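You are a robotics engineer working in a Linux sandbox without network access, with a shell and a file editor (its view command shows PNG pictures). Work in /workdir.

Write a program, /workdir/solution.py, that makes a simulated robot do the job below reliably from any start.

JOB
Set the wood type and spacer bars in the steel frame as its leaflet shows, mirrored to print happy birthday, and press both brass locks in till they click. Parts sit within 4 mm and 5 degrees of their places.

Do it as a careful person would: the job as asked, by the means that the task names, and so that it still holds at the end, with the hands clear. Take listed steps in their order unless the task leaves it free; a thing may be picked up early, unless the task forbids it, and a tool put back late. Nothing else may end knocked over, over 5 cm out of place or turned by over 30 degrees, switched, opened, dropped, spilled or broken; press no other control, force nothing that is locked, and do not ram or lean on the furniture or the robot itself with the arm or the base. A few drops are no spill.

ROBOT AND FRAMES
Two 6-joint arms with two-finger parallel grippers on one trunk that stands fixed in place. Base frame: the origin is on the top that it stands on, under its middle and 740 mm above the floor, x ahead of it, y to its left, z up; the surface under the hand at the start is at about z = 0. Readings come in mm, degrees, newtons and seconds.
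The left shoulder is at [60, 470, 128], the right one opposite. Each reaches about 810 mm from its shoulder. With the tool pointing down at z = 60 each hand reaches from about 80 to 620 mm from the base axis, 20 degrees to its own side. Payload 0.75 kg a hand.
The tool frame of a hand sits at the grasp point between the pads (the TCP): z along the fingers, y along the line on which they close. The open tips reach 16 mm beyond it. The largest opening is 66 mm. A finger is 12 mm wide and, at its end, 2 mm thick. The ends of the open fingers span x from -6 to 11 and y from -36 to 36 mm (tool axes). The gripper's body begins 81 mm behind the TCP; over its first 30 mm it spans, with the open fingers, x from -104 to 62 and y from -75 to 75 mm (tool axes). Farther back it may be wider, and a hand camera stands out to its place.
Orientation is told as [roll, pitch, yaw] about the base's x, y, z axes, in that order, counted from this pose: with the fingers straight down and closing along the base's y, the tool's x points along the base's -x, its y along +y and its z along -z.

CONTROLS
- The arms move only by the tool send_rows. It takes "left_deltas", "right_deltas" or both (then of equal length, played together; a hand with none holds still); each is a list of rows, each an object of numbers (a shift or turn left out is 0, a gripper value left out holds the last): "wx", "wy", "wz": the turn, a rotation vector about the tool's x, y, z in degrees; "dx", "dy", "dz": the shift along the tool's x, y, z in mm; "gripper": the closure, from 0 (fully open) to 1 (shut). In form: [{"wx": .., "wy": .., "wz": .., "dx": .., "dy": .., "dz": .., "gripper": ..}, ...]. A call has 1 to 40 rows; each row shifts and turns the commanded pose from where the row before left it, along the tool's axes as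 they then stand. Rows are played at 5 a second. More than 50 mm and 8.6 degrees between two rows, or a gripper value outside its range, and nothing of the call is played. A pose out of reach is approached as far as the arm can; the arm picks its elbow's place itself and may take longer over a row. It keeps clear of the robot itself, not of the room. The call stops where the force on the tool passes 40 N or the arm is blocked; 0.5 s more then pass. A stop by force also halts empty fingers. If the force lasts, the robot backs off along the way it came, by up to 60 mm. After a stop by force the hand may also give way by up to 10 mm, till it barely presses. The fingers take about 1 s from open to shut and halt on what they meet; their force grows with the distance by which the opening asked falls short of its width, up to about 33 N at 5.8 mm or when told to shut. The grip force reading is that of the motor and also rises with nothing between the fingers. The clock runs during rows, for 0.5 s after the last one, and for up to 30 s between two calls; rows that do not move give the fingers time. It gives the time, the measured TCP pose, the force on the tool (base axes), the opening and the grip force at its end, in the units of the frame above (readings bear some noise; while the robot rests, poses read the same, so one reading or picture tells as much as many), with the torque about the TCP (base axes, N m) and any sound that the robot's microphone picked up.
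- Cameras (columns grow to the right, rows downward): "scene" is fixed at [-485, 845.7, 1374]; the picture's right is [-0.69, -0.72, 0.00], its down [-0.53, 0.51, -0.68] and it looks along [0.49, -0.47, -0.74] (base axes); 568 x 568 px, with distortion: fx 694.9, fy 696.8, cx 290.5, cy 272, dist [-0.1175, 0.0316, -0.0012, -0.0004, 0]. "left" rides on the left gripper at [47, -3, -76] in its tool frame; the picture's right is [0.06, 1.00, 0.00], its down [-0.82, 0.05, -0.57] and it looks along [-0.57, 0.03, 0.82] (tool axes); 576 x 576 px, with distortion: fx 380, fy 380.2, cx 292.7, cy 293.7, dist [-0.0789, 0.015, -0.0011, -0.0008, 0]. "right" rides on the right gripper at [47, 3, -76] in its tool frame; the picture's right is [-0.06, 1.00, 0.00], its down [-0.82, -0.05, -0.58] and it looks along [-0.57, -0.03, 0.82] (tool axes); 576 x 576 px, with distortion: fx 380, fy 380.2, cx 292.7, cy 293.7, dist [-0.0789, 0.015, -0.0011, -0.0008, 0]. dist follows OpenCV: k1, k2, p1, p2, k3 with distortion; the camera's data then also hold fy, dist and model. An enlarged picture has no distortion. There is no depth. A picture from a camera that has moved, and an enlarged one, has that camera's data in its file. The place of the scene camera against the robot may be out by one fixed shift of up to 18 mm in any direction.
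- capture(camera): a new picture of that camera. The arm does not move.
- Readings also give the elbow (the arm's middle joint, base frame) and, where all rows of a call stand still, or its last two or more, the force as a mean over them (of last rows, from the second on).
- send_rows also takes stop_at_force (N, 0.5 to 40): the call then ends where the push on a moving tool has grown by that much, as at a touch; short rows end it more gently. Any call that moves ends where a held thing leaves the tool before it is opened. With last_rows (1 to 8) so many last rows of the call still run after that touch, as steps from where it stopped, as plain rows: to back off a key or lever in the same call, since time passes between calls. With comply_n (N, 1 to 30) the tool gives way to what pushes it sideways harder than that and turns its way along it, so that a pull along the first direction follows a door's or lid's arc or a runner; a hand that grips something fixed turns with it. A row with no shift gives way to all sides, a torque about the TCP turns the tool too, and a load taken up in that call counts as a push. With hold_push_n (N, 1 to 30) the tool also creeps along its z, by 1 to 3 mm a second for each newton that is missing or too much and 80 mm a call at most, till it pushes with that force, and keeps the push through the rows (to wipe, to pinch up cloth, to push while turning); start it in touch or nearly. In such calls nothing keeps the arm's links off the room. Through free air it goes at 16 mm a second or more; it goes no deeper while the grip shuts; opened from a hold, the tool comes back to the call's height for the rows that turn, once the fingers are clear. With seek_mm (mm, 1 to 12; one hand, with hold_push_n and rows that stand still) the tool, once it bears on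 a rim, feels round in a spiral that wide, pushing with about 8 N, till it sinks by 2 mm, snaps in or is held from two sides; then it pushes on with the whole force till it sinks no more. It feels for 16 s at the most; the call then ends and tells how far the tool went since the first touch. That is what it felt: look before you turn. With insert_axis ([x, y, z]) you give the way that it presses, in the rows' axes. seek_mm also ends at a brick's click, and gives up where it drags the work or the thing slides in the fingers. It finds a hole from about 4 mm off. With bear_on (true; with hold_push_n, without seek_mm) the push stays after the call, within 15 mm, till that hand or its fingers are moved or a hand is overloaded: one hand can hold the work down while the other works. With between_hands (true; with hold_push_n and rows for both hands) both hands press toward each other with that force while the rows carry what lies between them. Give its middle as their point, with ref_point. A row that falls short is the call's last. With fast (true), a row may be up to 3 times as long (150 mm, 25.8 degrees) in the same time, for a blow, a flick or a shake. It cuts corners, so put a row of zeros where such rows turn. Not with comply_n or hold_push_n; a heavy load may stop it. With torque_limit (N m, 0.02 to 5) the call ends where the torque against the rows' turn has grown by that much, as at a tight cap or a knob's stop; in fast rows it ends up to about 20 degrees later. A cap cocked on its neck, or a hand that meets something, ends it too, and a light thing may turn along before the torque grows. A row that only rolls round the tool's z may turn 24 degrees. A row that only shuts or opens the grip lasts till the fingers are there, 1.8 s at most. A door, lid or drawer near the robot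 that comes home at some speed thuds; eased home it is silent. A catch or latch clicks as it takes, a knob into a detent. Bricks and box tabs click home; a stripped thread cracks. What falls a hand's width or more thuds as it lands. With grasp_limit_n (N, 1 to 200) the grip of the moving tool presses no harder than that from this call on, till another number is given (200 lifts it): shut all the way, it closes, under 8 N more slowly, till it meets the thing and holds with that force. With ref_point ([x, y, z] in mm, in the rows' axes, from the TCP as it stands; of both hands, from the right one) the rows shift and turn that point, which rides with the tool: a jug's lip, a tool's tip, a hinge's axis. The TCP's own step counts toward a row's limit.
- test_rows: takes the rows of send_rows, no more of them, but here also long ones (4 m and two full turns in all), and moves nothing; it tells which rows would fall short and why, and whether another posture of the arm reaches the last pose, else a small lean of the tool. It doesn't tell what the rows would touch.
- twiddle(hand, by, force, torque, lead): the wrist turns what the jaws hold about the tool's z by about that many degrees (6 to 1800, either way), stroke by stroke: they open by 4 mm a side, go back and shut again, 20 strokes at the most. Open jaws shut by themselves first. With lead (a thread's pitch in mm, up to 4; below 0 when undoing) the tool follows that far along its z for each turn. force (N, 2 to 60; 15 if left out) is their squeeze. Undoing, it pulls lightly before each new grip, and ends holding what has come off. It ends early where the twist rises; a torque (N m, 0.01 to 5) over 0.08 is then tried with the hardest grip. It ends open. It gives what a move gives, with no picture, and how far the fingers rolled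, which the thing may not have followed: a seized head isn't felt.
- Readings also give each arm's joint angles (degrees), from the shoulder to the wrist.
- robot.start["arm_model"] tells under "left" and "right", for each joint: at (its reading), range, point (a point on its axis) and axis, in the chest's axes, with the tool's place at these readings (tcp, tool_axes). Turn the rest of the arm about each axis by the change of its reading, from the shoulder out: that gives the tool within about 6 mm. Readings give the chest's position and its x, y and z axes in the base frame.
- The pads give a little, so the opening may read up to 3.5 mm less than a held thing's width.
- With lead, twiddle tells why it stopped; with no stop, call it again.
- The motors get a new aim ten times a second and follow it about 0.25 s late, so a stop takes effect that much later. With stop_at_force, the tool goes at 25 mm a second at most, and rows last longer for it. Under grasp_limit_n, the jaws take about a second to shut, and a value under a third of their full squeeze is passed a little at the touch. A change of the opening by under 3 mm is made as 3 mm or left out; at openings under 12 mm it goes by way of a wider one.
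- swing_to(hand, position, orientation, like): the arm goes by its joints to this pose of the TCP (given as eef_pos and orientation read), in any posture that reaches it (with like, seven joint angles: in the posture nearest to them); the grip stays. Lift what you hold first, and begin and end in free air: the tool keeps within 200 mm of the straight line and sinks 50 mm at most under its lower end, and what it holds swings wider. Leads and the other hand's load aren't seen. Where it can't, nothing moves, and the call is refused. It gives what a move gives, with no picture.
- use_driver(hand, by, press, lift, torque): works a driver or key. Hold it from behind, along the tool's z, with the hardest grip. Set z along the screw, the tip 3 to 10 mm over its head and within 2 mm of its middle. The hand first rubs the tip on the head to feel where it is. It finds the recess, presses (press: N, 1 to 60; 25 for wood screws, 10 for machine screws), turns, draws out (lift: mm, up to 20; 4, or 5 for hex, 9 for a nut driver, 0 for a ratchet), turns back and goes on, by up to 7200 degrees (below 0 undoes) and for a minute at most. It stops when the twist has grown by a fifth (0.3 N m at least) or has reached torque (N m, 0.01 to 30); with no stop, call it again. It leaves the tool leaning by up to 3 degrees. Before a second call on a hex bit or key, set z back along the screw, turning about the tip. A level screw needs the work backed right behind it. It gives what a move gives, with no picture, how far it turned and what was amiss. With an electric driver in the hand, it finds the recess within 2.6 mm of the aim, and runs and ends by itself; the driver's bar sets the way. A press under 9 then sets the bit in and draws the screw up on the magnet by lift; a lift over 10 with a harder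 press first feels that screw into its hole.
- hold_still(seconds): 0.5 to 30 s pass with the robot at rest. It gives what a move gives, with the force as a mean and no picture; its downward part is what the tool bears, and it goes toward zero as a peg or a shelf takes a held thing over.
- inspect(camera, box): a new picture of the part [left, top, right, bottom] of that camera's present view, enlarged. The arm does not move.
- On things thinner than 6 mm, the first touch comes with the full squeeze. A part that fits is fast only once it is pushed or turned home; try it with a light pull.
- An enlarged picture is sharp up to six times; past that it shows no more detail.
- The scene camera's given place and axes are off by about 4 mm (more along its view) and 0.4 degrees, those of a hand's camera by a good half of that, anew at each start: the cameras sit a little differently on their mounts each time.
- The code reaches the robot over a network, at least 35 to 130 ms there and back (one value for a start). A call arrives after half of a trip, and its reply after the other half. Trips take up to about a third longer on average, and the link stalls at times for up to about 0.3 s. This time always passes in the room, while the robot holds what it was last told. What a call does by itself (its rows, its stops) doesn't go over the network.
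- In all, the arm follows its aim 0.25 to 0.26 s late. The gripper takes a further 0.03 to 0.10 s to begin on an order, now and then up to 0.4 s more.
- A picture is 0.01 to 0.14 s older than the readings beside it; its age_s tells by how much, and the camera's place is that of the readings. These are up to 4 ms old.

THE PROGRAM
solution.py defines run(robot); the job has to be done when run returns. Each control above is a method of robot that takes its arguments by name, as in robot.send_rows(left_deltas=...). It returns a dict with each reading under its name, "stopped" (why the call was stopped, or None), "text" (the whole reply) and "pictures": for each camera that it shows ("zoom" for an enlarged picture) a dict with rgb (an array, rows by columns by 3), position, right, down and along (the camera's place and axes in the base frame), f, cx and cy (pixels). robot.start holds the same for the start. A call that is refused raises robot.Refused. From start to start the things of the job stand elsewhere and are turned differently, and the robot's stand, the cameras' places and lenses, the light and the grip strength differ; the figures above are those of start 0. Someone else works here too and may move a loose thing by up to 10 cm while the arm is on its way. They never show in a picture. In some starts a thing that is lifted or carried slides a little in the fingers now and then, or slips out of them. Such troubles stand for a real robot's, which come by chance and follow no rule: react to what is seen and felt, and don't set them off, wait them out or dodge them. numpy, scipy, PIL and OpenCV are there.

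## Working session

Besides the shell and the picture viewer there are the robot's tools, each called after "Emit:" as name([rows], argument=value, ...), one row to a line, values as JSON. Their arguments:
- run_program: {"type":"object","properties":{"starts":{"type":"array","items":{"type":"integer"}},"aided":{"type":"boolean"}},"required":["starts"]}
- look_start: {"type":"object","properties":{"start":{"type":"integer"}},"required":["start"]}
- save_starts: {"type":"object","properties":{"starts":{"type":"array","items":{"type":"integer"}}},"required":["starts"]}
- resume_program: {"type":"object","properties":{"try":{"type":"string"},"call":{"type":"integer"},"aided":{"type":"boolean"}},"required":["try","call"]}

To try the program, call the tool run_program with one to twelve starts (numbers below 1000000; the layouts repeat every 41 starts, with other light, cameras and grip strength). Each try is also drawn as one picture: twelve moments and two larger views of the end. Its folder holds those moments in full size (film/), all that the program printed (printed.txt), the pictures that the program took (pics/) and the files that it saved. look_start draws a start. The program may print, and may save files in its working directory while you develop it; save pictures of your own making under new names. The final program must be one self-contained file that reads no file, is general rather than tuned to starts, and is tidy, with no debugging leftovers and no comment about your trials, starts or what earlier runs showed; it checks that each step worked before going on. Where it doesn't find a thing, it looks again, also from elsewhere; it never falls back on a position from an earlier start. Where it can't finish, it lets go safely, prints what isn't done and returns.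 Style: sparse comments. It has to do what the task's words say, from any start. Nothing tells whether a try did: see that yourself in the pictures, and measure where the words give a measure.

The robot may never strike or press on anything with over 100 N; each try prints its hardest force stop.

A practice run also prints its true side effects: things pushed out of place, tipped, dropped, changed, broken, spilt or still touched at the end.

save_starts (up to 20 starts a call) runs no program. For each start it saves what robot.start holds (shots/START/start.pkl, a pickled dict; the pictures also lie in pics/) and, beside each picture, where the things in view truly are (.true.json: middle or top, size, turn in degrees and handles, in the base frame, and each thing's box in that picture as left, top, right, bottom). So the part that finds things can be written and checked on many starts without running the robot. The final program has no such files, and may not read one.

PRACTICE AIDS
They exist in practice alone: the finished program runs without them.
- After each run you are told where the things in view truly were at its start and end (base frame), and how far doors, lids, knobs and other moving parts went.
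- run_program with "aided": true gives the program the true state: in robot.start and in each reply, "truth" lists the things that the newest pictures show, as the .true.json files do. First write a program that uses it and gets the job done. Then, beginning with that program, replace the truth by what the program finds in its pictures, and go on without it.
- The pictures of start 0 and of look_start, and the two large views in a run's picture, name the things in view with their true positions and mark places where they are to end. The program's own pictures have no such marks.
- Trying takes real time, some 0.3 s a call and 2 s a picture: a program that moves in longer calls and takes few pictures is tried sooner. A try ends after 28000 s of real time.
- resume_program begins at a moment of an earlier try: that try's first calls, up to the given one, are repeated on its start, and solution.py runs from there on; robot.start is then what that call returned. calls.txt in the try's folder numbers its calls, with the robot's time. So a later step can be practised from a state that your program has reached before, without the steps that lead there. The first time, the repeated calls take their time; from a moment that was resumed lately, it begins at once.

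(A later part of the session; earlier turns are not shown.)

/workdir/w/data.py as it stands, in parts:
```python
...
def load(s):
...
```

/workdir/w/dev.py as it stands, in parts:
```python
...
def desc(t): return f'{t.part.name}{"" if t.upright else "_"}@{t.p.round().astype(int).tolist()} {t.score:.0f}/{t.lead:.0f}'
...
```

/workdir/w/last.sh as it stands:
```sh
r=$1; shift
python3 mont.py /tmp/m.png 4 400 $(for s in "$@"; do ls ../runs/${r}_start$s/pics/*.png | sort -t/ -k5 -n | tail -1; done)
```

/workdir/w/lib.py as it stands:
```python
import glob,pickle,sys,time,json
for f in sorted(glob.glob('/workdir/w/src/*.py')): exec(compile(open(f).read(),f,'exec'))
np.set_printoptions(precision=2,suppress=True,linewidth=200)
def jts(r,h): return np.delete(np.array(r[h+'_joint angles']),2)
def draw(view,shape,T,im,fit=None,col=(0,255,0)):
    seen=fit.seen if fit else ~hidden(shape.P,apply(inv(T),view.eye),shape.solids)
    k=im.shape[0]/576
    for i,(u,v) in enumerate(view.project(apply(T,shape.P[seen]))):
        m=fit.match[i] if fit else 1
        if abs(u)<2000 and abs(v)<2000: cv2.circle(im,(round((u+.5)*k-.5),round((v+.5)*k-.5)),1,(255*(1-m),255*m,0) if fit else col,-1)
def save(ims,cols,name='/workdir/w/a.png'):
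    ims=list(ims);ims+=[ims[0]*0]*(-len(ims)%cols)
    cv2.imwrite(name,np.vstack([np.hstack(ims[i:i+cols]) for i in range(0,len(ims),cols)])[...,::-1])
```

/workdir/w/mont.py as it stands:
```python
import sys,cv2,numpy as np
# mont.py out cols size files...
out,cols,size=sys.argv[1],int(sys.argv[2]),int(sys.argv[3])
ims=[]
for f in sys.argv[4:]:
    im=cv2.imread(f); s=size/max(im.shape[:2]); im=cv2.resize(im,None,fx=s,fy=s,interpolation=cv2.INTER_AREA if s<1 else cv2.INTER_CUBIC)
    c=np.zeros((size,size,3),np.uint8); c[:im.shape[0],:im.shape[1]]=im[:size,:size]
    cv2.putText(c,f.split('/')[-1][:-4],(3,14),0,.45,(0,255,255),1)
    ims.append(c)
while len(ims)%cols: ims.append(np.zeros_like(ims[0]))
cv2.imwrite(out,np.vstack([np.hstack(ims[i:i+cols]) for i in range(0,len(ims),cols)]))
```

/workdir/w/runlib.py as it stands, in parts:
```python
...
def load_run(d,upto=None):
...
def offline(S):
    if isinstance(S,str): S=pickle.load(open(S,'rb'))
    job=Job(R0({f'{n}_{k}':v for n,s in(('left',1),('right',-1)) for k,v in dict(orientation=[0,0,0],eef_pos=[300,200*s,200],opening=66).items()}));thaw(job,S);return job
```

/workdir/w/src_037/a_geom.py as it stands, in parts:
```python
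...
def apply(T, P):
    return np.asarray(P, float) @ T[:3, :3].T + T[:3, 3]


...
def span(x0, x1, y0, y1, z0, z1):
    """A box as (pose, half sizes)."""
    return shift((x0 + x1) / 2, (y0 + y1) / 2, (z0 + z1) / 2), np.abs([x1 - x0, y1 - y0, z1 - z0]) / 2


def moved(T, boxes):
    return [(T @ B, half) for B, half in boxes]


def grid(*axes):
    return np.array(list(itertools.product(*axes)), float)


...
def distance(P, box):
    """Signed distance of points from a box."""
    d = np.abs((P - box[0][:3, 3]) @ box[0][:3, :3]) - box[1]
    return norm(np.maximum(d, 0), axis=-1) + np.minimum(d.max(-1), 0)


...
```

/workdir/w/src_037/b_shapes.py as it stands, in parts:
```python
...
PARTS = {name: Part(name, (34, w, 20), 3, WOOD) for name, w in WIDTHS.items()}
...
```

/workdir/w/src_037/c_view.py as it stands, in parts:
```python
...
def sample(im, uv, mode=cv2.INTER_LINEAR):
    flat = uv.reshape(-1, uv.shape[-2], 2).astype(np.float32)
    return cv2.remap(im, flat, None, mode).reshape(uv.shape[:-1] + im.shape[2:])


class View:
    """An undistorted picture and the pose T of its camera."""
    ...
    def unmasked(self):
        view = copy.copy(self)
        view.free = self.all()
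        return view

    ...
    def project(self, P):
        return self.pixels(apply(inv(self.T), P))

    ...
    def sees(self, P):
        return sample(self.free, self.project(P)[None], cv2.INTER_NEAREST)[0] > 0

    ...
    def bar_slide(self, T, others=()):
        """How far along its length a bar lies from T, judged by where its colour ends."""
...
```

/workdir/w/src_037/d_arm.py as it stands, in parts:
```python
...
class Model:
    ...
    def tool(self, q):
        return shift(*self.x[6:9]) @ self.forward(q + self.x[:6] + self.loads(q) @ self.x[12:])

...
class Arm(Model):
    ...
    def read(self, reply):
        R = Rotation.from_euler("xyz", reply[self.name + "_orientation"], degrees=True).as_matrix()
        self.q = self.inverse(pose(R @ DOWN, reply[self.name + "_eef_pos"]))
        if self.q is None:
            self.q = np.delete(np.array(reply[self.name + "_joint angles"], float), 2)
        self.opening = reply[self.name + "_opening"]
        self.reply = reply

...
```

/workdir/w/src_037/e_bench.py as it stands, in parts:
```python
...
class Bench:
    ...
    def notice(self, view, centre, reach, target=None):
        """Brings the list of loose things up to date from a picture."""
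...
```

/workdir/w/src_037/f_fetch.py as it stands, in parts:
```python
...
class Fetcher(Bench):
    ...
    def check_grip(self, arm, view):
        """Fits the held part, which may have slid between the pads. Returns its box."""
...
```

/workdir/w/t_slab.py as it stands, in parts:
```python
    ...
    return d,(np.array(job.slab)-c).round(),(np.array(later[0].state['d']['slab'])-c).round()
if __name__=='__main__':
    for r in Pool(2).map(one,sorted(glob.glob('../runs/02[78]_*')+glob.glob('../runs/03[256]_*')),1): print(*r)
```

```bash
cd /workdir/w; sh last.sh 037 96 85 87 89 91 95 100 102 103 104 105 65; head -150 ../runs/037_start91/log.txt | cut -c1-170
```

```text
frame [317.6   2.    9.    0.    0.   -0.7]
slab [ 185.6  523.6 -398.   404. ] ['flower@[519, 273, 18] 265/106', 'H@[228, -274, 20] 233/93', 'B@[217, -128, 19] 233/93', 'I@[369, 123, 19] 203/81', 'P@[202, 191, 19] 
== step 0 call 54 t 91.0 cpu 54
  [56] inspect bar@[451, 242, 18] 555/124 -> bar@[451, 240, 17] 484/193 whole 1.00
  [61] pick left True open 15.8/17.0 tilt 25 q [ 13.  15. 101.  31.  60.  87.] 
  [63] sight F [317.4   2.1   8.    0.1  -0.2  -0.6] G [-0.1 -0.4 -0.6] pad [ 0.5 35.9  2.5]
      [-10.   4.  10.   5.  -0.   0.] -> [-8.6  2.  11.2  4.9 -0.4 -0.1] 
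      [-10.   -4.    9.5   5.   -0.    0. ] -> [-10.5  -4.7   9.5   4.9   0.    0.2] 
      [-10.  -2.  -2.  -0.  -0.   0.] -> [-9.3 -5.7  6.8 -0.8 -0.5 -0.2] 
Trying again: the bar does not go in
== step 0 call 68 t 155.9 cpu 59
  [70] sight F [317.3   2.4   8.1   0.1  -0.1  -0.5] G [-0.3  8.7  0.4] pad [ 0.5 29.5  2.7]
      [-10.   4.  10.   5.  -0.   0.] -> [-10.    5.3   9.4   5.   -0.2  -0.1] 
      [-10.   -4.    9.5   5.   -0.    0. ] -> [-10.7  -1.9   9.    5.    0.    0. ] 
      [-10.  -2.  -2.  -0.   0.  -0.] -> [-10.6  -5.6   6.   -0.7  -0.2  -0.1] 
Trying again: the bar does not go in
== step 0 call 80 t 184.9 cpu 62
  [82] inspect bar@[271, 212, 16] 484/0 -> bar@[304, 155, 17] 353/0 whole 0.80
  [85] inspect bar@[463, 63, 16] 482/23 -> bar@[462, 64, 19] 488/189 whole 1.00
  [91] pick right True open 16.0/17.0 tilt 25 q [ 47.  48.  46.  14.  65. 140.] 
  [93] sight F [318.5   2.6   8.8  -0.    0.1  -1.1] G [ 0.3 -0.9 -0.6] pad [  0.1 -35.9   4.3]
      [-10.  -4.  10.  -5.   0.   0.] -> [-11.   -2.2  10.6  -5.    0.2  -0. ] 
      [-10.    4.    9.5  -5.    0.    0. ] -> [-7.3  1.2 10.5 -5.5 -0.1 -0. ] 
      [-10.   2.  -2.  -0.  -0.  -0.] -> [-6.7  0.4 -0.3  0.1 -0.1 -0.5] 
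== step 1 call 98 t 232.1 cpu 70
  [100] sight F [317.9   3.6   9.5   0.4  -0.1  -0.9] None
      meas bar True [-7.9  0.6  0.3] q0.87 slide 1.0
  [102] sight F [318.4   2.8   9.5   0.3  -0.2  -0.6] None
      [ 52.9 -59.8  15.6] -> [ 52.2 -56.4  22.8] [-0.6, -0.2, 1.3]
      [52.9 60.2 15.6] -> [54.7 61.9 21.7] [1.5, 2.6, 4.1]
  [108] stroke 2 right [19.7 18.6]
== step 1 call 108 t 258.2 cpu 70
  [110] sight F [317.4   3.1   8.9   0.1   0.1  -0.7] None
      [54.3  0.7 10.6] -> [48.   4.  10.5] [-1.9, 1.1, 0.0]
  [113] stroke 1 right [7.5]
  [115] sight F [316.8   1.7   8.9   0.1   0.   -0.7] None
      meas bar True [-0.4  0.5  0. ] q0.83 slide 1.0
  [118] inspect flower@[519, 273, 18] 265/106 -> flower@[519, 274, 19] 216/86 whole 1.00
  [122] pick left True open 32.8/34.0 tilt 25 q [  24.   15.   99.   -6.   41. -164.] 
  [124] sight F [317.6   2.    9.1   0.2  -0.2  -0.7] G [-0.4 -0.6 -0.4] pad [0.6 0.5 5.2]
      [-10.    6.    2.5  -0.   -0.    0. ] -> [-11.2   5.8   4.4  -0.    0.3  -0.1] 
      [-10.  -3.   2.  -0.  -0.   0.] -> [-7.4 -0.7  3.1  0.4  0.1  0.1] 
      [-10.   -2.   -2.5  -0.   -0.    0. ] -> [-6.5 -0.7 -0.   0.  -0.1  0.1] 
  [130] sight F [317.8   2.1   9.5   0.2  -0.1  -0.8] None
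      meas flower True [-6.  -0.1  0.4] q0.77 
== step 2 call 130 t 316.2 cpu 73
  [133] inspect H@[228, -274, 20] 233/93 -> H@[229, -273, 20] 239/96 whole 1.00
  [136] pick right True open 32.8/34.0 tilt 18 q [ 46.   2. 118.   3.  77.  14.] 
  [138] sight F [318.5   2.2   9.2   0.   -0.1  -0.9] G [ 0.2 -7.3  0.4] pad [0.1 1.1 4.5]
      [-10.    6.    2.5   0.    0.    0. ] -> [-9.3  7.7  3.8  0.2 -0.2 -0.3] 
      [-10.  -3.   2.   0.   0.   0.] -> [-9.9  0.5  0.7  0.5 -0.1 -0.2] 
      [-10.   -2.   -2.5   0.    0.    0. ] -> [-9.7  0.7  0.2  0.5 -0.3 -0.1] 
  [145] sight F [318.5   2.4   9.2   0.   -0.1  -0.9] None
      meas H True [-10.    0.7  -0.1] q0.74 
== step 3 call 145 t 352.5 cpu 76
  [150] inspect A@[43, 175, 9] 171/68 -> A@[45, 175, 11] 213/85 whole 1.00
  [154] pick left True open 32.8/34.0 tilt 25 q [ 73.  -5. 128.  32.  61.  68.] 
  [157] sight F [317.4   2.1   9.5   0.2  -0.   -0.7] G [ 0.8 -0.7  0. ] pad [ 0.6 -0.9  5.3]
      [-10.    6.7   2.5  -0.    0.    0. ] -> [-10.    5.5   3.2  -0.1   0.1  -0.2] 
      [-10.  -3.   2.  -0.   0.   0.] -> [-9.4 -0.6  2.   0.4 -0.2 -0.2] 
      [-10.   -2.   -2.5  -0.    0.    0. ] -> [-8.  -1.2 -0.6 -0.1 -0.1  0.2] 
  [164] sight F [317.5   1.8   9.3   0.3   0.   -0.7] None
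      meas A True [-7.5  0.6 -0.3] q0.72 
== step 4 call 164 t 390.7 cpu 79
  [166] inspect P@[202, 191, 19] 201/76 -> P@[203, 190, 21] 210/84 whole 1.00
  [170] pick left True open 32.8/34.0 tilt 18 q [  73.   -8.  127.  -17.   54. -106.] 
  [172] sight F [317.1   1.6   9.4   0.1  -0.1  -0.7] G [ 0.4 -6.8 -0.1] pad [ 0.6 -0.8  5.7]
      [-10.    6.6   2.5   0.    0.    0. ] -> [-10.3   5.8   1.4   0.3   0.1  -0. ] 
      [-10.  -3.   2.   0.   0.   0.] -> [-8.1 -0.6  1.6  0.2  0.1  0.1] 
      [-10.   -2.   -2.5   0.    0.    0. ] -> [-8.  -0.6 -0.4  0.1  0.   0.3] 
  [178] sight F [317.5   1.7   9.5   0.2  -0.   -0.7] None
      meas P True [-7.5  0.1  1.4] q0.73 
== step 5 call 178 t 430.5 cpu 83
  [182] inspect P@[317, -320, 20] 178/68 -> P@[321, -325, 21] 222/74 whole 1.00
  [187] pick right True open 32.8/34.0 tilt 18 q [ 21. -14. 134.  14.  45. 131.] 
  [189] sight F [316.8   1.5   9.2  -0.1  -0.1  -0.7] G [ 0.4 -7.3  0.2] pad [0.1 2.2 4.8]
      [-10.    6.1   2.5  -0.   -0.   -0. ] -> [-10.8   5.3   2.6   0.    0.2  -0.3] 
      [-10.  -3.   2.  -0.  -0.  -0.] -> [-12.1   0.1   1.8   0.5   0.1   0.2] 
      [-10.   -2.   -2.5  -0.   -0.   -0. ] -> [-12.6   0.1   0.7   0.5   0.1   0.3] 
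  [195] sight F [317.2   2.    9.1  -0.1  -0.2  -0.8] None
      meas P True [-13.6   1.2  -1.8] q0.69 
== step 6 call 195 t 470.7 cpu 89
  [199] inspect Y@[112, -149, 10] 188/75 -> Y@[112, -149, 11] 176/70 whole 1.00
  [203] pick right True open 19.4/20.0 tilt 15 q [ 71.   4. 117.  14.  64.  64.] rest [ 295.6 -188.    19. ]
  [211] inspect Y@[296, -188, 19] 176/0 -> Y@[296, -187, 21] 204/82 whole 1.00
  [214] pick right True open 32.8/34.0 tilt 17 q [ 40.   8. 109.  18.  64.  77.] 
  [216] sight F [316.7   1.7   8.9  -0.1  -0.2  -0.8] G [ 0.4 -7.5  0.5] pad [ 0.6 -0.5  3.8]
      [-10.    7.2   2.5   0.   -0.   -0. ] -> [-9.7  6.9  3.3  0.3  0.  -0.2] 
      [-10.  -3.   2.   0.  -0.  -0.] -> [-13.2   0.6   3.3   0.5  -0.2   0.1] 
      [-10.   -2.   -2.5   0.   -0.   -0. ] -> [-14.    1.1   3.2   0.5  -0.2   0.2] 
  [223] sight F [317.2   2.6   8.8   0.1  -0.1  -0.8] None
      meas Y True [-14.9   3.1   4.8] q0.72 
== step 7 call 223 t 531.6 cpu 96
  [226] inspect flower@[352, 397, 18] 174/69 -> flower@[353, 396, 20] 245/98 whole 1.00
  [229] pick left True open 32.8/34.0 tilt 25 q [ -5.  -2. 122.  30.  67.  62.] 
  [231] sight F [316.8   1.4   9.3   0.1  -0.   -0.8] G [-0.6 -1.8 -0.3] pad [0.5 1.2 4.7]
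      [-10.    8.1  14.   -0.    0.    0. ] -> [-9.1  3.4 24.8 -1.2 -0.6  0.3] 
Trying again: the flower does not go down
== step 7 call 234 t 563.7 cpu 102
  [236] sight F [317.1   1.3   9.2   0.   -0.1  -0.7] G [-0.6 -0.3 -0.2] pad [0.6 1.2 4.4]
      [-10.    8.1  14.    0.    0.   -0. ] -> [-9.9  4.3 24.8 -1.1 -0.4  0.2] 
Trying again: the flower does not go down
  [246] sight F [318.3   1.5   9.6   0.1  -0.2  -0.7] None
      meas Y True [-15.    2.8   5.2] q0.69 
== step 7 call 246 t 589.6 cpu 103
  [248] inspect flower@[221, 162, 19] 245/0 -> flower@[220, 163, 20] 246/98 whole 1.00
  [251] pick left True open 32.8/34.0 tilt 25 q [ 63.  20.  92.  -1.  92. -13.] 
  [253] sight F [317.2   1.4   9.6   0.   -0.   -0.7] G [-0.7 -1.2 -0.5] pad [ 0.5 -0.8  3.6]
      [-10.    7.8  14.    0.   -0.    0. ] -> [-7.2  2.8 25.2 -1.4 -1.   0.1] 
Trying again: the flower does not go down
== step 7 call 256 t 617.2 cpu 106
  [258] sight F [316.8   1.5   9.2   0.1  -0.   -0.8] G [-0.6 -1.7 -0.4] pad [ 0.4 -0.8  3.5]
      [-10.    7.8  14.   -0.    0.   -0. ] -> [-8.7  3.3 24.7 -1.1 -0.6 -0.3] 
Trying again: the flower does not go down
  [268] sight F [317.6   2.    9.2   0.2  -0.1  -0.8] None
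      meas Y True [-14.9   2.7   5. ] q0.70 
== step 7 call 268 t 642.9 cpu 107
  [270] inspect flower@[221, 162, 19] 246/0 -> flower@[219, 162, 21] 248/99 whole 1.00
  [273] pick left True open 32.8/34.0 tilt 25 q [ 64.  20.  92.  -1.  92. -13.] 
  [275] sight F [317.    1.5   9.2   0.1   0.   -0.7] G [-0.7 -1.3 -0.3] pad [ 0.5 -1.4  3.7]
      [-10.    7.7  14.    0.   -0.    0. ] -> [-6.8  3.4 24.9 -1.3 -0.8  0.4] 
Trying again: the flower does not go down
== step 7 call 278 t 670.2 cpu 110
  [280] sight F [317.    1.5   9.4   0.   -0.   -0.7] G [-0.6 -0.3 -0.2] pad [ 0.6 -1.4  3.3]
      [-10.    7.7  14.   -0.   -0.   -0. ] -> [-8.3  3.  25.2 -1.5 -0.7  0.2] 
Trying again: the flower does not go down
  [290] sight F [317.4   2.    9.2   0.2  -0.1  -0.7] None
      meas Y True [-14.9   2.7   4.9] q0.67 
== step 7 call 290 t 695.9 cpu 111
  [292] inspect flower@[221, 162, 19] 248/0 -> flower@[220, 162, 20] 249/100 whole 1.00
  [297] pick left True open 32.8/34.0 tilt 25 q [ 57. -11. 132.  15.  34. 151.] 
  [299] sight F [316.8   1.5   9.3   0.   -0.1  -0.8] G [-0.5 -0.9 -0.6] pad [0.6 1.8 5.4]
      [-10.    7.7  14.    0.    0.   -0. ] -> [-8.   4.1 25.2 -0.8 -0.6  0.2] 
Trying again: the flower does not go down
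== step 7 call 302 t 724.0 cpu 114
  [304] sight F [317.    1.4   9.4   0.   -0.   -0.7] G [-0.8 -1.8 -0.5] pad [0.5 1.9 5.1]
      [-10.    7.7  14.    0.    0.   -0. ] -> [-7.1  0.9 25.1 -1.5 -1.2  0.2] 
Trying again: the flower does not go down
  [314] sight F [317.9   1.8   9.1   0.2  -0.1  -0.7] None
      meas Y True [-14.9   2.7   5. ] q0.70 
== step 7 call 314 t 749.4 cpu 115
  [316] inspect flower@[221, 162, 19] 249/0 -> flower@[220, 162, 21] 252/101 whole 1.00
  [320] pick left True open 32.8/34.0 tilt 25 q [60. 21. 91.  4. 92. -1.] 
  [322] sight F [317.2   1.2   9.4   0.1  -0.   -0.8] G [-0.5 -1.4 -0.2] pad [ 0.6 -0.1  5.6]
      [-10.    7.7  14.   -0.    0.   -0. ] -> [-7.6  3.5 24.  -1.3 -0.9  0.5] 
      [-10.  -3.  14.  -0.   0.  -0.] -> [-6.2 -4.7 23.4 -1.  -0.6  0.3] 
      [-10.   -1.5  -2.5  -0.    0.   -0. ] -> [-3.2 -9.3 20.9 -2.7 -1.3  0.6] 
Trying again: the flower does not go down
== step 7 call 327 t 782.4 cpu 118
  [329] sight F [317.    1.3   9.2   0.   -0.   -0.8] G [-0.1 -1.  -0.7] pad [ 0.5 -0.6  4.1]
```

View /tmp/m.png

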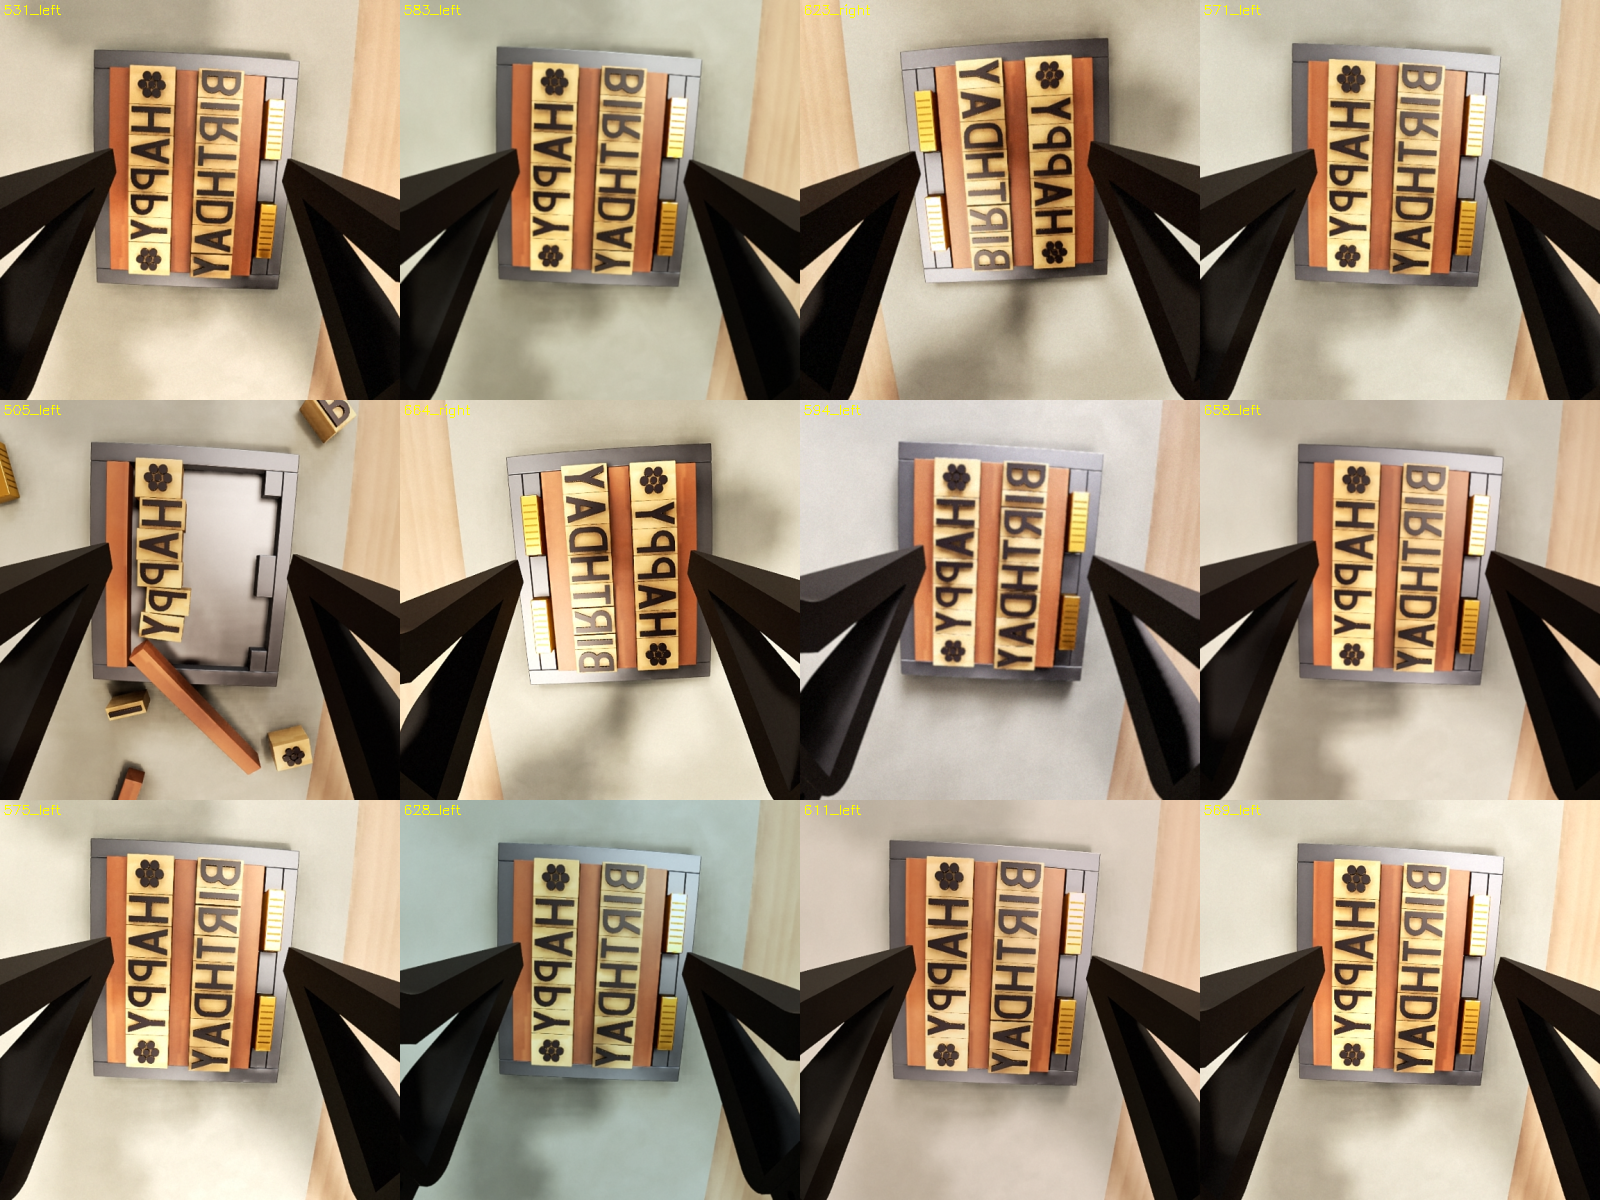

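```bash
cd /workdir/w; cat t_pics.py; python3 t_pics.py ../runs/037_start91 55 86; sed -n 55,82p ../runs/037_start91/calls.txt | cut -c1-150; cat t_mv.py; python3 t_mv.py ../runs/037_start91 57 81 | cut -c1-220
```

```text
import sys
exec(open('/workdir/w/runlib.py').read())
D=pickle.load(open(sys.argv[1]+'/dev.pkl','rb'))
files=sorted([f for f in glob.glob(sys.argv[1]+'/pics/*.png') if not os.path.basename(f).startswith('000_')],key=lambda f:int(os.path.basename(f).split('_')[0]))
files=files[len(files)-len(D['views']):]
print(' '.join(f for n,f in zip(sorted(D['views']),files) if int(sys.argv[2])<=n<=int(sys.argv[3])))
../runs/037_start91/pics/069_left.png ../runs/037_start91/pics/078_left.png ../runs/037_start91/pics/087_left.png ../runs/037_start91/pics/096_left.png ../runs/037_start91/pics/102_left.png ../runs/037_start91/pics/106_right.png
55 124.0 s send_rows
56 124.1 s capture
57 131.3 s send_rows
58 134.6 s send_rows
59 136.1 s send_rows
60 139.2 s send_rows
61 141.6 s send_rows
62 144.9 s send_rows
63 145.1 s capture
64 146.9 s send_rows
65 148.9 s send_rows
66 150.8 s send_rows
67 153.2 s send_rows
68 155.9 s send_rows
69 158.0 s send_rows
70 158.1 s capture
71 161.0 s send_rows
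72 163.0 s send_rows
73 164.9 s send_rows
74 167.4 s send_rows
75 170.3 s send_rows
76 175.1 s send_rows
77 175.3 s capture
78 178.2 s send_rows
79 180.2 s send_rows
80 184.9 s send_rows
81 187.4 s send_rows
82 187.6 s capture
import sys
exec(open('/workdir/w/runlib.py').read())
d,a,b=sys.argv[1],int(sys.argv[2]),int(sys.argv[3])
D=pickle.load(open(d+'/dev.pkl','rb'))
S=[v['state'] for n,v in sorted(D['views'].items()) if n<=b][-1]
job=offline(S)
np.set_printoptions(precision=1,suppress=True,linewidth=200)
for n,name,g0,a0,qs,q,touch,held in D['moves']:
    if a<=n<=b:
        arm=job.arms[name=='right']
        print(n,name,len(qs),'goal',arm.tool(qs[-1])[:3,3],'got',arm.tool(q)[:3,3],'q',q,'dq',q-qs[-1],touch,held)
print([desc(t) for t in job.things]); print(np.array(job.slab))
57 left 6 goal [451.6 284.4  90.1] got [453.  284.7  89.7] q [ 12.9  15.2 100.3  31.2  60.5  87.3] dq [-0.1  0.2 -0.3 -0.   0.1  0.3] False False
58 left 9 goal [451.6 284.4  47.1] got [451.  284.4  44.8] q [ 13.1  19.1 103.9  33.   53.9  83. ] dq [ 0.2  0.2  0.  -0.4 -0.1  0.2] False False
59 left 1 goal [451.6 284.4  47.1] got [451.9 282.5  47.4] q [ 13.1  18.8 103.9  33.8  53.7  82.4] dq [ 0.2 -0.   0.1  0.4 -0.3 -0.4] False False
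60 left 7 goal [451.6 284.4  30.1] got [450.6 284.4  27.3] q [ 12.9  21.  105.   34.7  51.5  80.8] dq [-0.   0.3  0.2  0.2 -0.1 -0.2] True False
61 left 6 goal [451.6 284.4  90.1] got [451.6 284.8  89.4] q [ 12.9  14.9 100.7  31.4  60.2  87. ] dq [-0.1  0.   0.2  0.1 -0.2  0. ] False True
62 left 10 goal [366.4  48.2  84.2] got [364.2  50.2  79.9] q [ 47.5  26.   83.7  19.2  55.7 127. ] dq [-0.  -0.   0.8  0.3 -0.3 -0.5] False True
64 left 2 goal [366.5  48.3  67.4] got [366.8  50.2  67.3] q [ 47.5  27.2  84.2  18.8  54.1 127.8] dq [-0.2 -0.1  0.2 -0.   0.1 -0.1] False True
65 left 4 goal [366.6  48.3  45.4] got [367.9  46.3  46.5] q [ 47.7  29.1  85.2  19.3  50.7 126.7] dq [ 0.1  0.1 -0.4 -0.2 -0.1  0.1] True True
66 left 3 goal [366.5  40.3  44.9] got [365.8  39.7  44.9] q [ 48.4  30.   84.   19.3  51.1 127.8] dq [ 0.1 -0.   0.1  0.1 -0.2  0.2] True True
67 left 6 goal [366.6  43.5  29.7] got [367.2  39.9  37.9] q [ 46.9  28.9  89.   26.6  44.1 120. ] dq [ 0.2 -0.6 -0.5  0.1  0.2  0. ] True True
68 left 7 goal [367.2  39.9  85. ] got [368.1  38.4  85.3] q [ 46.9  25.4  85.1  24.3  50.9 123.8] dq [ 0.   0.3 -0.4  0.1  0.1  0.1] False True
69 left 4 goal [366.7  48.4  82.2] got [368.2  48.2  82.7] q [ 47.5  26.4  82.4  18.5  56.3 128.5] dq [-0.1  0.1 -0.2 -0.1 -0.   0.1] False True
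71 left 3 goal [366.4  43.7  65.8] got [367.4  44.   66.6] q [ 45.5  25.2  90.4  30.5  45.3 116.3] dq [-0.1 -0.1 -0.  -0.  -0.1 -0. ] False True
72 left 4 goal [366.4  43.7  43.8] got [366.4  45.   43.2] q [ 45.5  27.1  92.2  32.2  42.1 113.8] dq [-0.1 -0.1  0.4  0.  -0.3 -0.3] True True
73 left 3 goal [366.3  35.7  43.3] got [365.7  37.9  42.9] q [ 46.1  28.   90.7  31.7  42.5 115. ] dq [-0.1 -0.3  0.6  0.1 -0.2 -0.3] True True
74 left 6 goal [366.4  38.8  28.5] got [365.8  35.2  36. ] q [ 44.9  27.9  94.7  42.6  37.4 104. ] dq [ 0.2 -0.6 -0.4  0.1  0.3  0.3] True True
75 left 8 goal [365.8  35.2  85. ] got [365.9  35.4  85.1] q [ 44.9  23.4  91.4  37.   43.7 111.3] dq [ 0.   0.  -0.2 -0.4  0.2  0.3] False True
76 left 17 goal [289.4 178.2  66.3] got [287.3 178.4  65.9] q [52.6 31.1 82.5 -0.6 99.2 -9.6] dq [ 0.2 -0.   0.2  0.1  0.1  0.2] False True
78 left 3 goal [290.1 177.2  38.3] got [288.7 178.7  38. ] q [ 52.6  36.9  80.   -1.  100.8  -9.3] dq [ 0.1 -0.3  0.6 -0.  -0.2 -0.1] False True
79 left 4 goal [290.1 177.2  23.3] got [289.  178.8  30.7] q [52.5 37.6 80.3 -0.9 99.8 -9.3] dq [-0.  -1.   0.3  0.   0.8 -0.3] True True
80 left 14 goal [289.  178.8  85.7] got [288.7 179.2  84.6] q [ 52.5  33.1  77.3  -1.  107.4  -9.9] dq [-0.   0.   0.2  0.  -0.2 -0.1] False False
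81 left 6 goal [278.1 192.2 161. ] got [277.4 191.6 159.7] q [ 51.8  13.4  87.5   0.8  98.3 -10.4] dq [ 0.2  0.2 -0.  -0.   0.  -0. ] False False
['flower@[519, 273, 18] 265/106', 'H@[228, -274, 20] 233/93', 'B@[217, -128, 19] 233/93', 'I@[369, 123, 19] 203/81', 'P@[202, 191, 19] 201/76', 'D@[253, 377, 20] 201/60', 'R@[402, -317, 18] 198/51', 'lock_@[480, -256, 15
[ 185.6  523.6 -398.   404. ]
```

View /workdir/w/a.png

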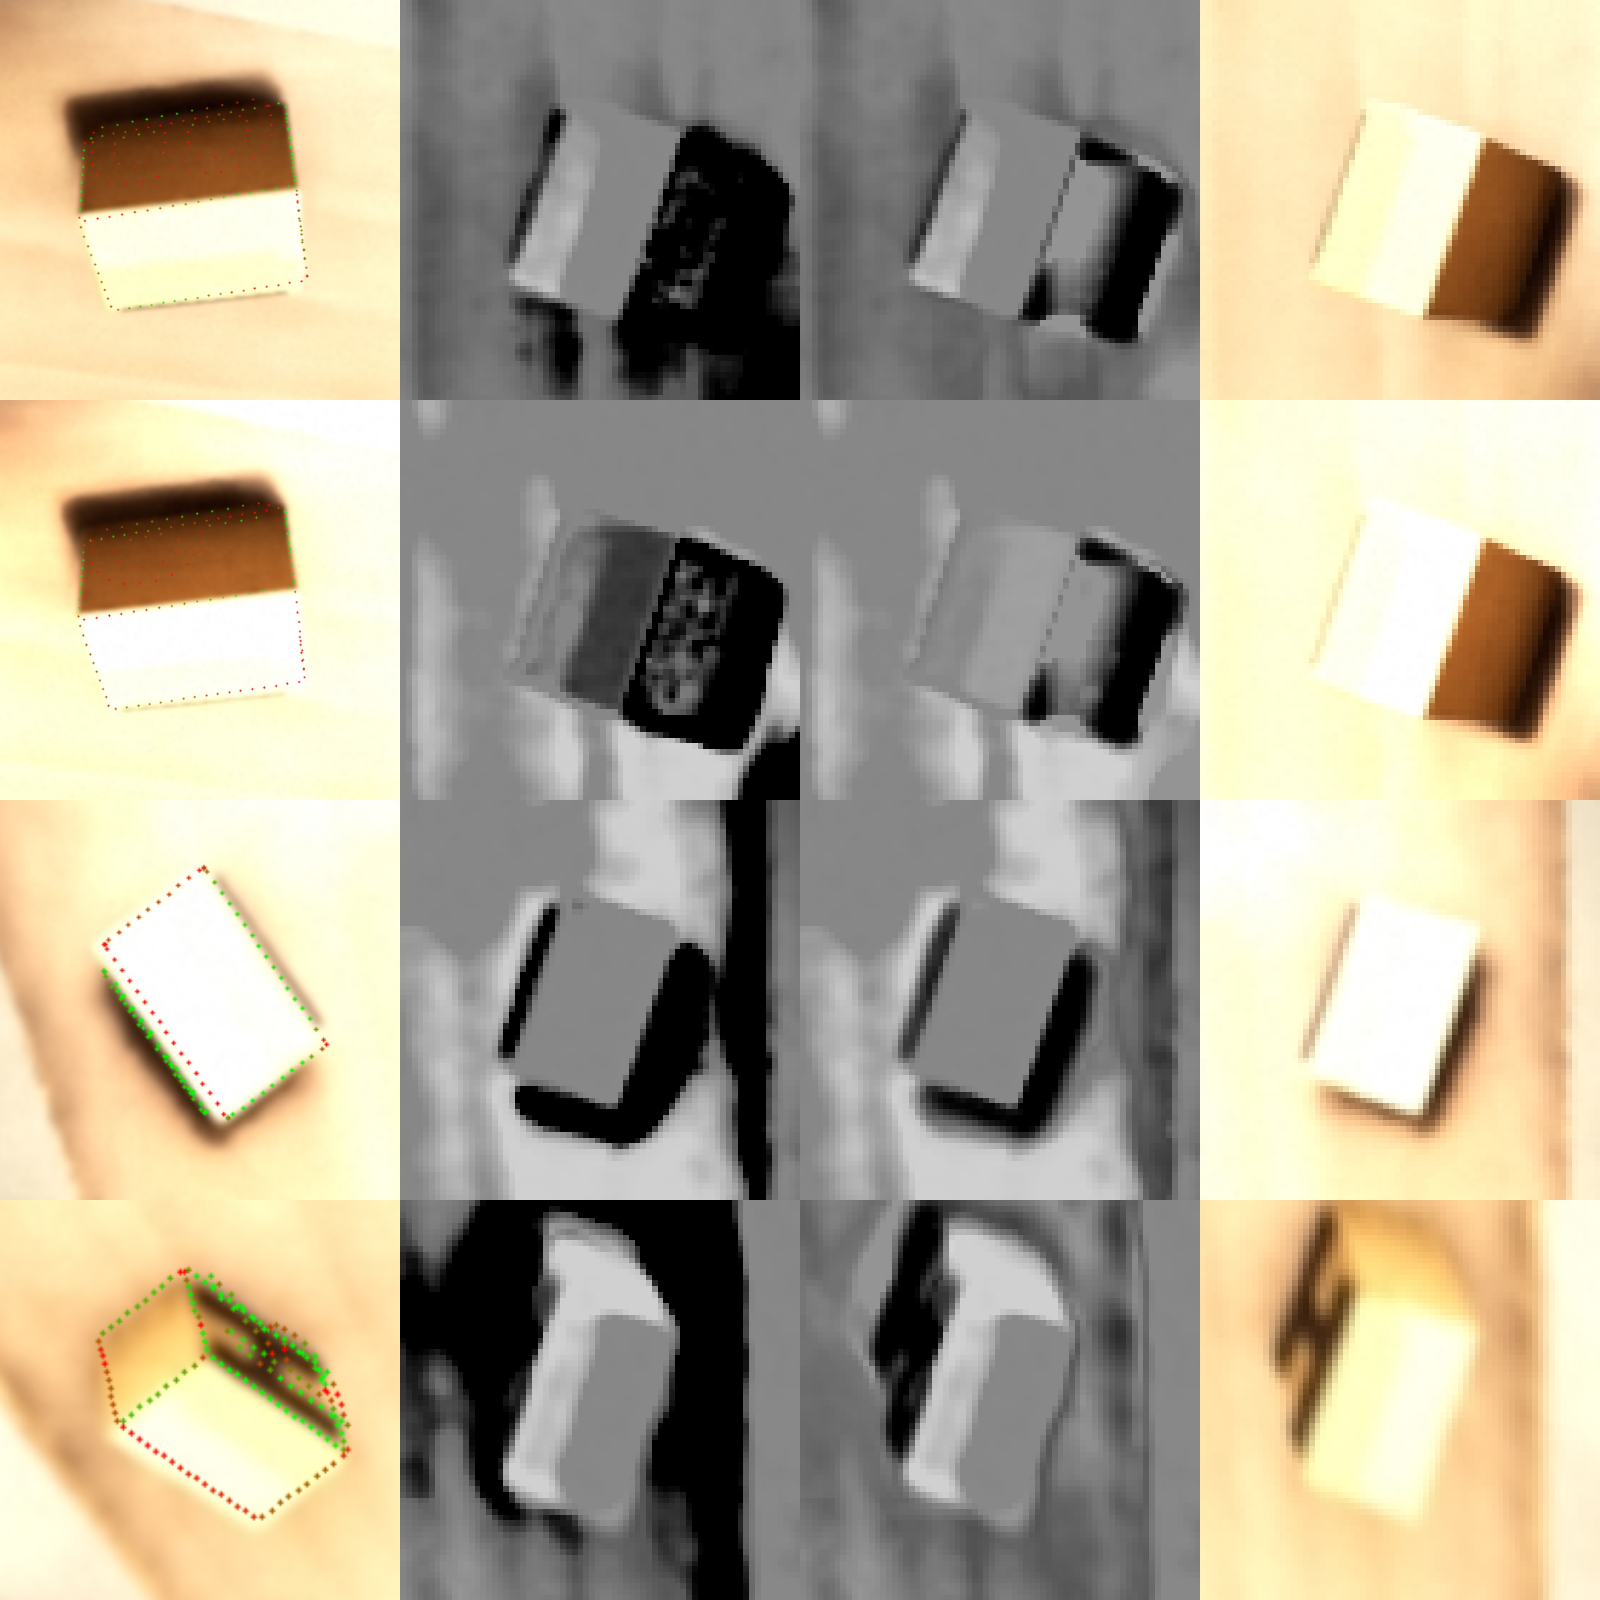

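```bash
cd /workdir/w; cat > t_a.py <<'E'
exec(open('runlib.py').read())
V,M=load_run('../runs/037_start91',40)
ims=[]
bar=PARTS['bar']
for n in (56,63,70,77,82):
    v=V[n];im=v.rgb.copy();job=offline(v.state)
    arm=job.arms[v.arm=='right']
    if arm.held:
        draw(v,bar,v.tool@inv(arm.held.G),im,col=(0,0,255))
        job.check_grip(arm,v);draw(v,bar,v.tool@inv(arm.held.G),im);print(n,apply(arm.held.G,(3.8,0,11)),v.unmasked().bar_slide(v.tool@inv(arm.held.G)))
    else:
        t=min(job.things,key=lambda t:norm(t.p-((451,242,18) if n==56 else (271,212,16))));draw(v,bar,t.T,im,col=(0,0,255))
        for t in job.notice(v,t.p,150,t): draw(v,t.part,t.T,im)
    ims.append(im)
save(ims,3)
E
python3 t_a.py
```

```text
63 [ 0.53 35.88  2.52] 0
70 [ 0.52 29.49  2.72] 0
77 [ 0.4  30.09  3.64] 0
```

View /workdir/w/a.png

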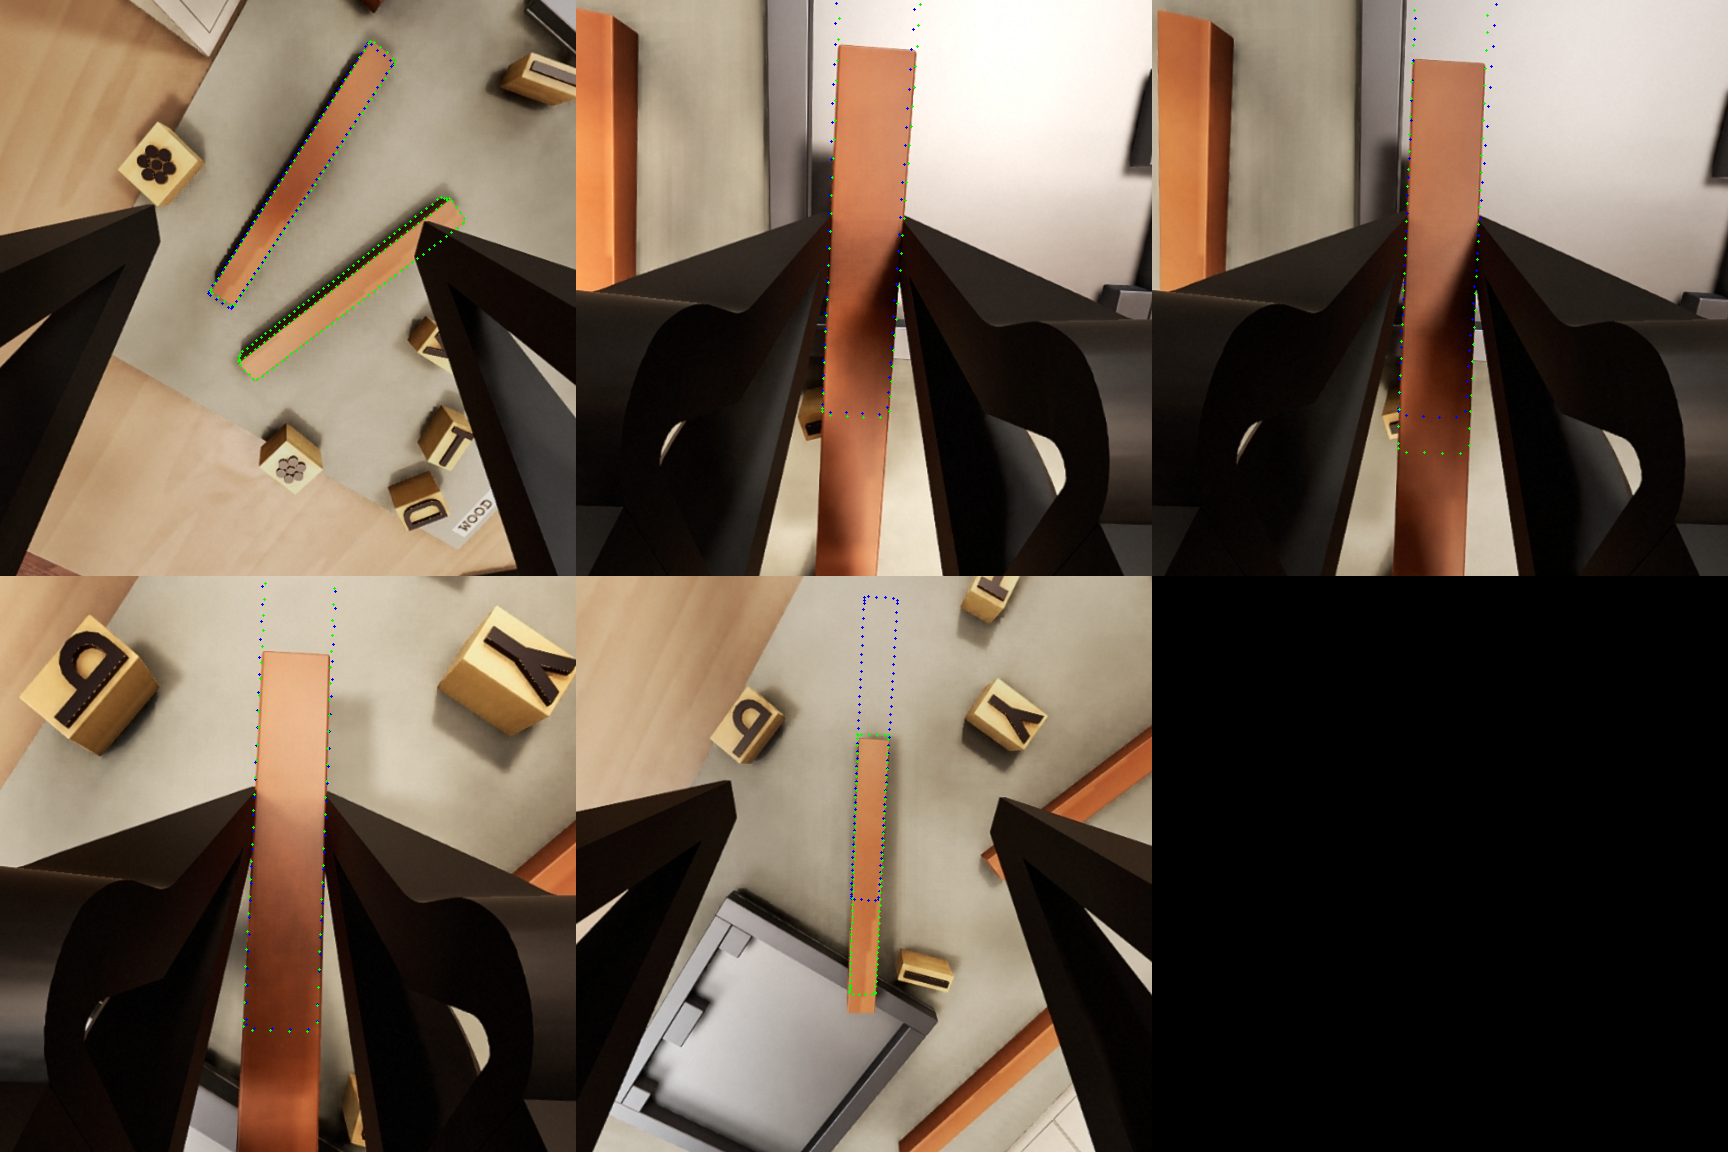

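```bash
cd /workdir/w; cat t_hb2.py | head -40; cat > t_sl.py <<'E'
exec(open('runlib.py').read())
from multiprocessing import Pool
def slide2(self,T,inside):
    half,slides=PARTS["bar"].half,[0]
    for s in (-1,1):
        u=np.arange(min(20,s*inside-5),130,0.5)
        P = apply(T, grid((-3, 0, 3), s * u, half[2:] + 0.5))
        red = sample(self.log, self.project(P)[None])[0] @ (2, -2.8, 0.8)
        red[~self.sees(P)] = np.nan
        line = np.convolve(red.reshape(3, -1).mean(0), np.ones(4) / 4, "valid")
        inner, outer = line[:-5], line[5:]
        fall = np.nan_to_num(inner - outer)
        ends = (fall > 0.12) & (outer < 0.6 * np.fmin.accumulate(inner)) & (np.cumsum(inner > 0) > 36)
        slides += [s * (u[4 + k + fall[k:k + 8].argmax()] - half[1]) for k in np.flatnonzero(ends)[:1]]
    return max(slides,key=abs)
def one(d):
    out=[];intr=[]
    D=pickle.load(open(d+'/dev.pkl','rb'))['views']
    files=sorted([f for f in glob.glob(d+'/pics/*.png') if not os.path.basename(f).startswith('000_')],key=lambda f:int(os.path.basename(f).split('_')[0]))
    files=files[len(files)-len(D):]
    for (n,w),f in zip(sorted(D.items()),files):
        job=offline(w['state']);arm=job.arms[w['arm']=='right']
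        if job.slab:
            inside = moved(job.frame, [span(-74, 74, -89, 89, 0, 60)])[0]
            intr+=[desc(t) for t in job.things if t not in job.strays and t.likely and distance(apply(t.T, t.part.rim[0]), inside).min() < 0]
        if not (arm.held and arm.held.part.kind=='bar'): continue
        j=json.load(open(f[:-3]+'json'));j['rgb']=np.array(Image.open(f).convert('RGB'));v=View(j,w['T']);v.tool=w['tool']
        T=v.tool@inv(arm.held.G);y=apply(arm.held.G,(3.8,0,11))[1]
        out.append((d[8:],n,round(y),v.bar_slide(T),slide2(v,T,y)))
    return out,d,sorted(set(intr))
if __name__=='__main__':
    k=0
    for o,d,i in Pool(2).map(one,sorted(glob.glob('../runs/02[78]_*')+glob.glob('../runs/03[12567]_*')),1):
        k+=len(o)
        for r in o:
            if abs(r[3]-r[4])>1.5 or abs(r[3])>6: print(*r)
        if i: print('INTR',d,i)
    print(k)
E
time python3 t_sl.py
```

```text
exec(open('runlib.py').read())
d=sys.argv[1];V,_=load_run(d);ims=[]
for n in map(int,sys.argv[2:]):
    v=V[n];job=offline(v.state);arm=job.active;part=arm.held.part
    G0=arm.held.G.copy();A = np.kron(np.eye(2), G0[:3, :3])
    pads = moved(v.tool, [span(-4, 12, s * (arm.opening / 2 + 1), s * (arm.opening / 2 + 9), -30, 16) for s in (-1, 1)])
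    bare=v.unmasked();print(n,'G0',untwist(inv(pose(leaning(arm.side,0)))@pose(G0[:3,:3]))[3:],apply(G0,(3.8,0,11)),arm.opening)
    for a in range(-24,37,6):
        T=v.tool@shift(3.8,0,11)@pose(Ry(a))@shift(-3.8,0,-11)@inv(G0)
        cov = A @ doubt(3, 0.7, 3, 1.5, 0.5, 1.5) @ A.T
        f=track(bare,part,T,cov,pads);G=inv(f.T)@v.tool
        print('  ',a,untwist(inv(pose(leaning(arm.side,0)))@pose(G[:3,:3]))[3:],apply(G,(3.8,0,11)),'q%.2f sc %.1f n %d'%(f.quality,f.score,len(f.match)))
    job.check_grip(arm,v);T=v.tool@inv(arm.held.G);print('  ->',untwist(inv(pose(leaning(arm.side,0)))@pose(arm.held.G[:3,:3]))[3:],apply(arm.held.G,(3.8,0,11)))
    im=cv2.resize(v.rgb,None,fx=1.4,fy=1.4);draw(v,part,T,im);draw(v,part,v.tool@inv(G0),im,col=(0,0,255));ims.append(im)
save(ims,2)
028_start21 60 36 -10.0 -10.0
028_start26 210 36 -36.0 -36.0
028_start26 217 35 -36.5 -36.5
031_start35 61 25 41.0 41.0
031_start39 210 -50 13.5 13.5
031_start42 266 36 18.5 18.5
031_start42 553 0 -20.5 -20.5
031_start43 350 0 -7.5 -7.5
032_start67 444 0 0 -66.0
032_start93 216 36 -7.5 -7.5
INTR ../runs/035_start107 ['bar@[305, 136, 16] 350/0', 'bar@[306, 135, 16] 374/48', 'bar@[307, 135, 17] 346/0', 'bar@[307, 136, 17] 382/0', 'bar@[307, 137, 16] 363/0']
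037_start91 63 36 0 75.0
037_start91 70 36 0 78.88394312760983
037_start91 77 29 0 73.48525233614042
INTR ../runs/037_start91 ['bar@[304, 155, 17] 353/0']
265
real	0m13.080s
user	0m23.278s
sys	0m1.145s
```

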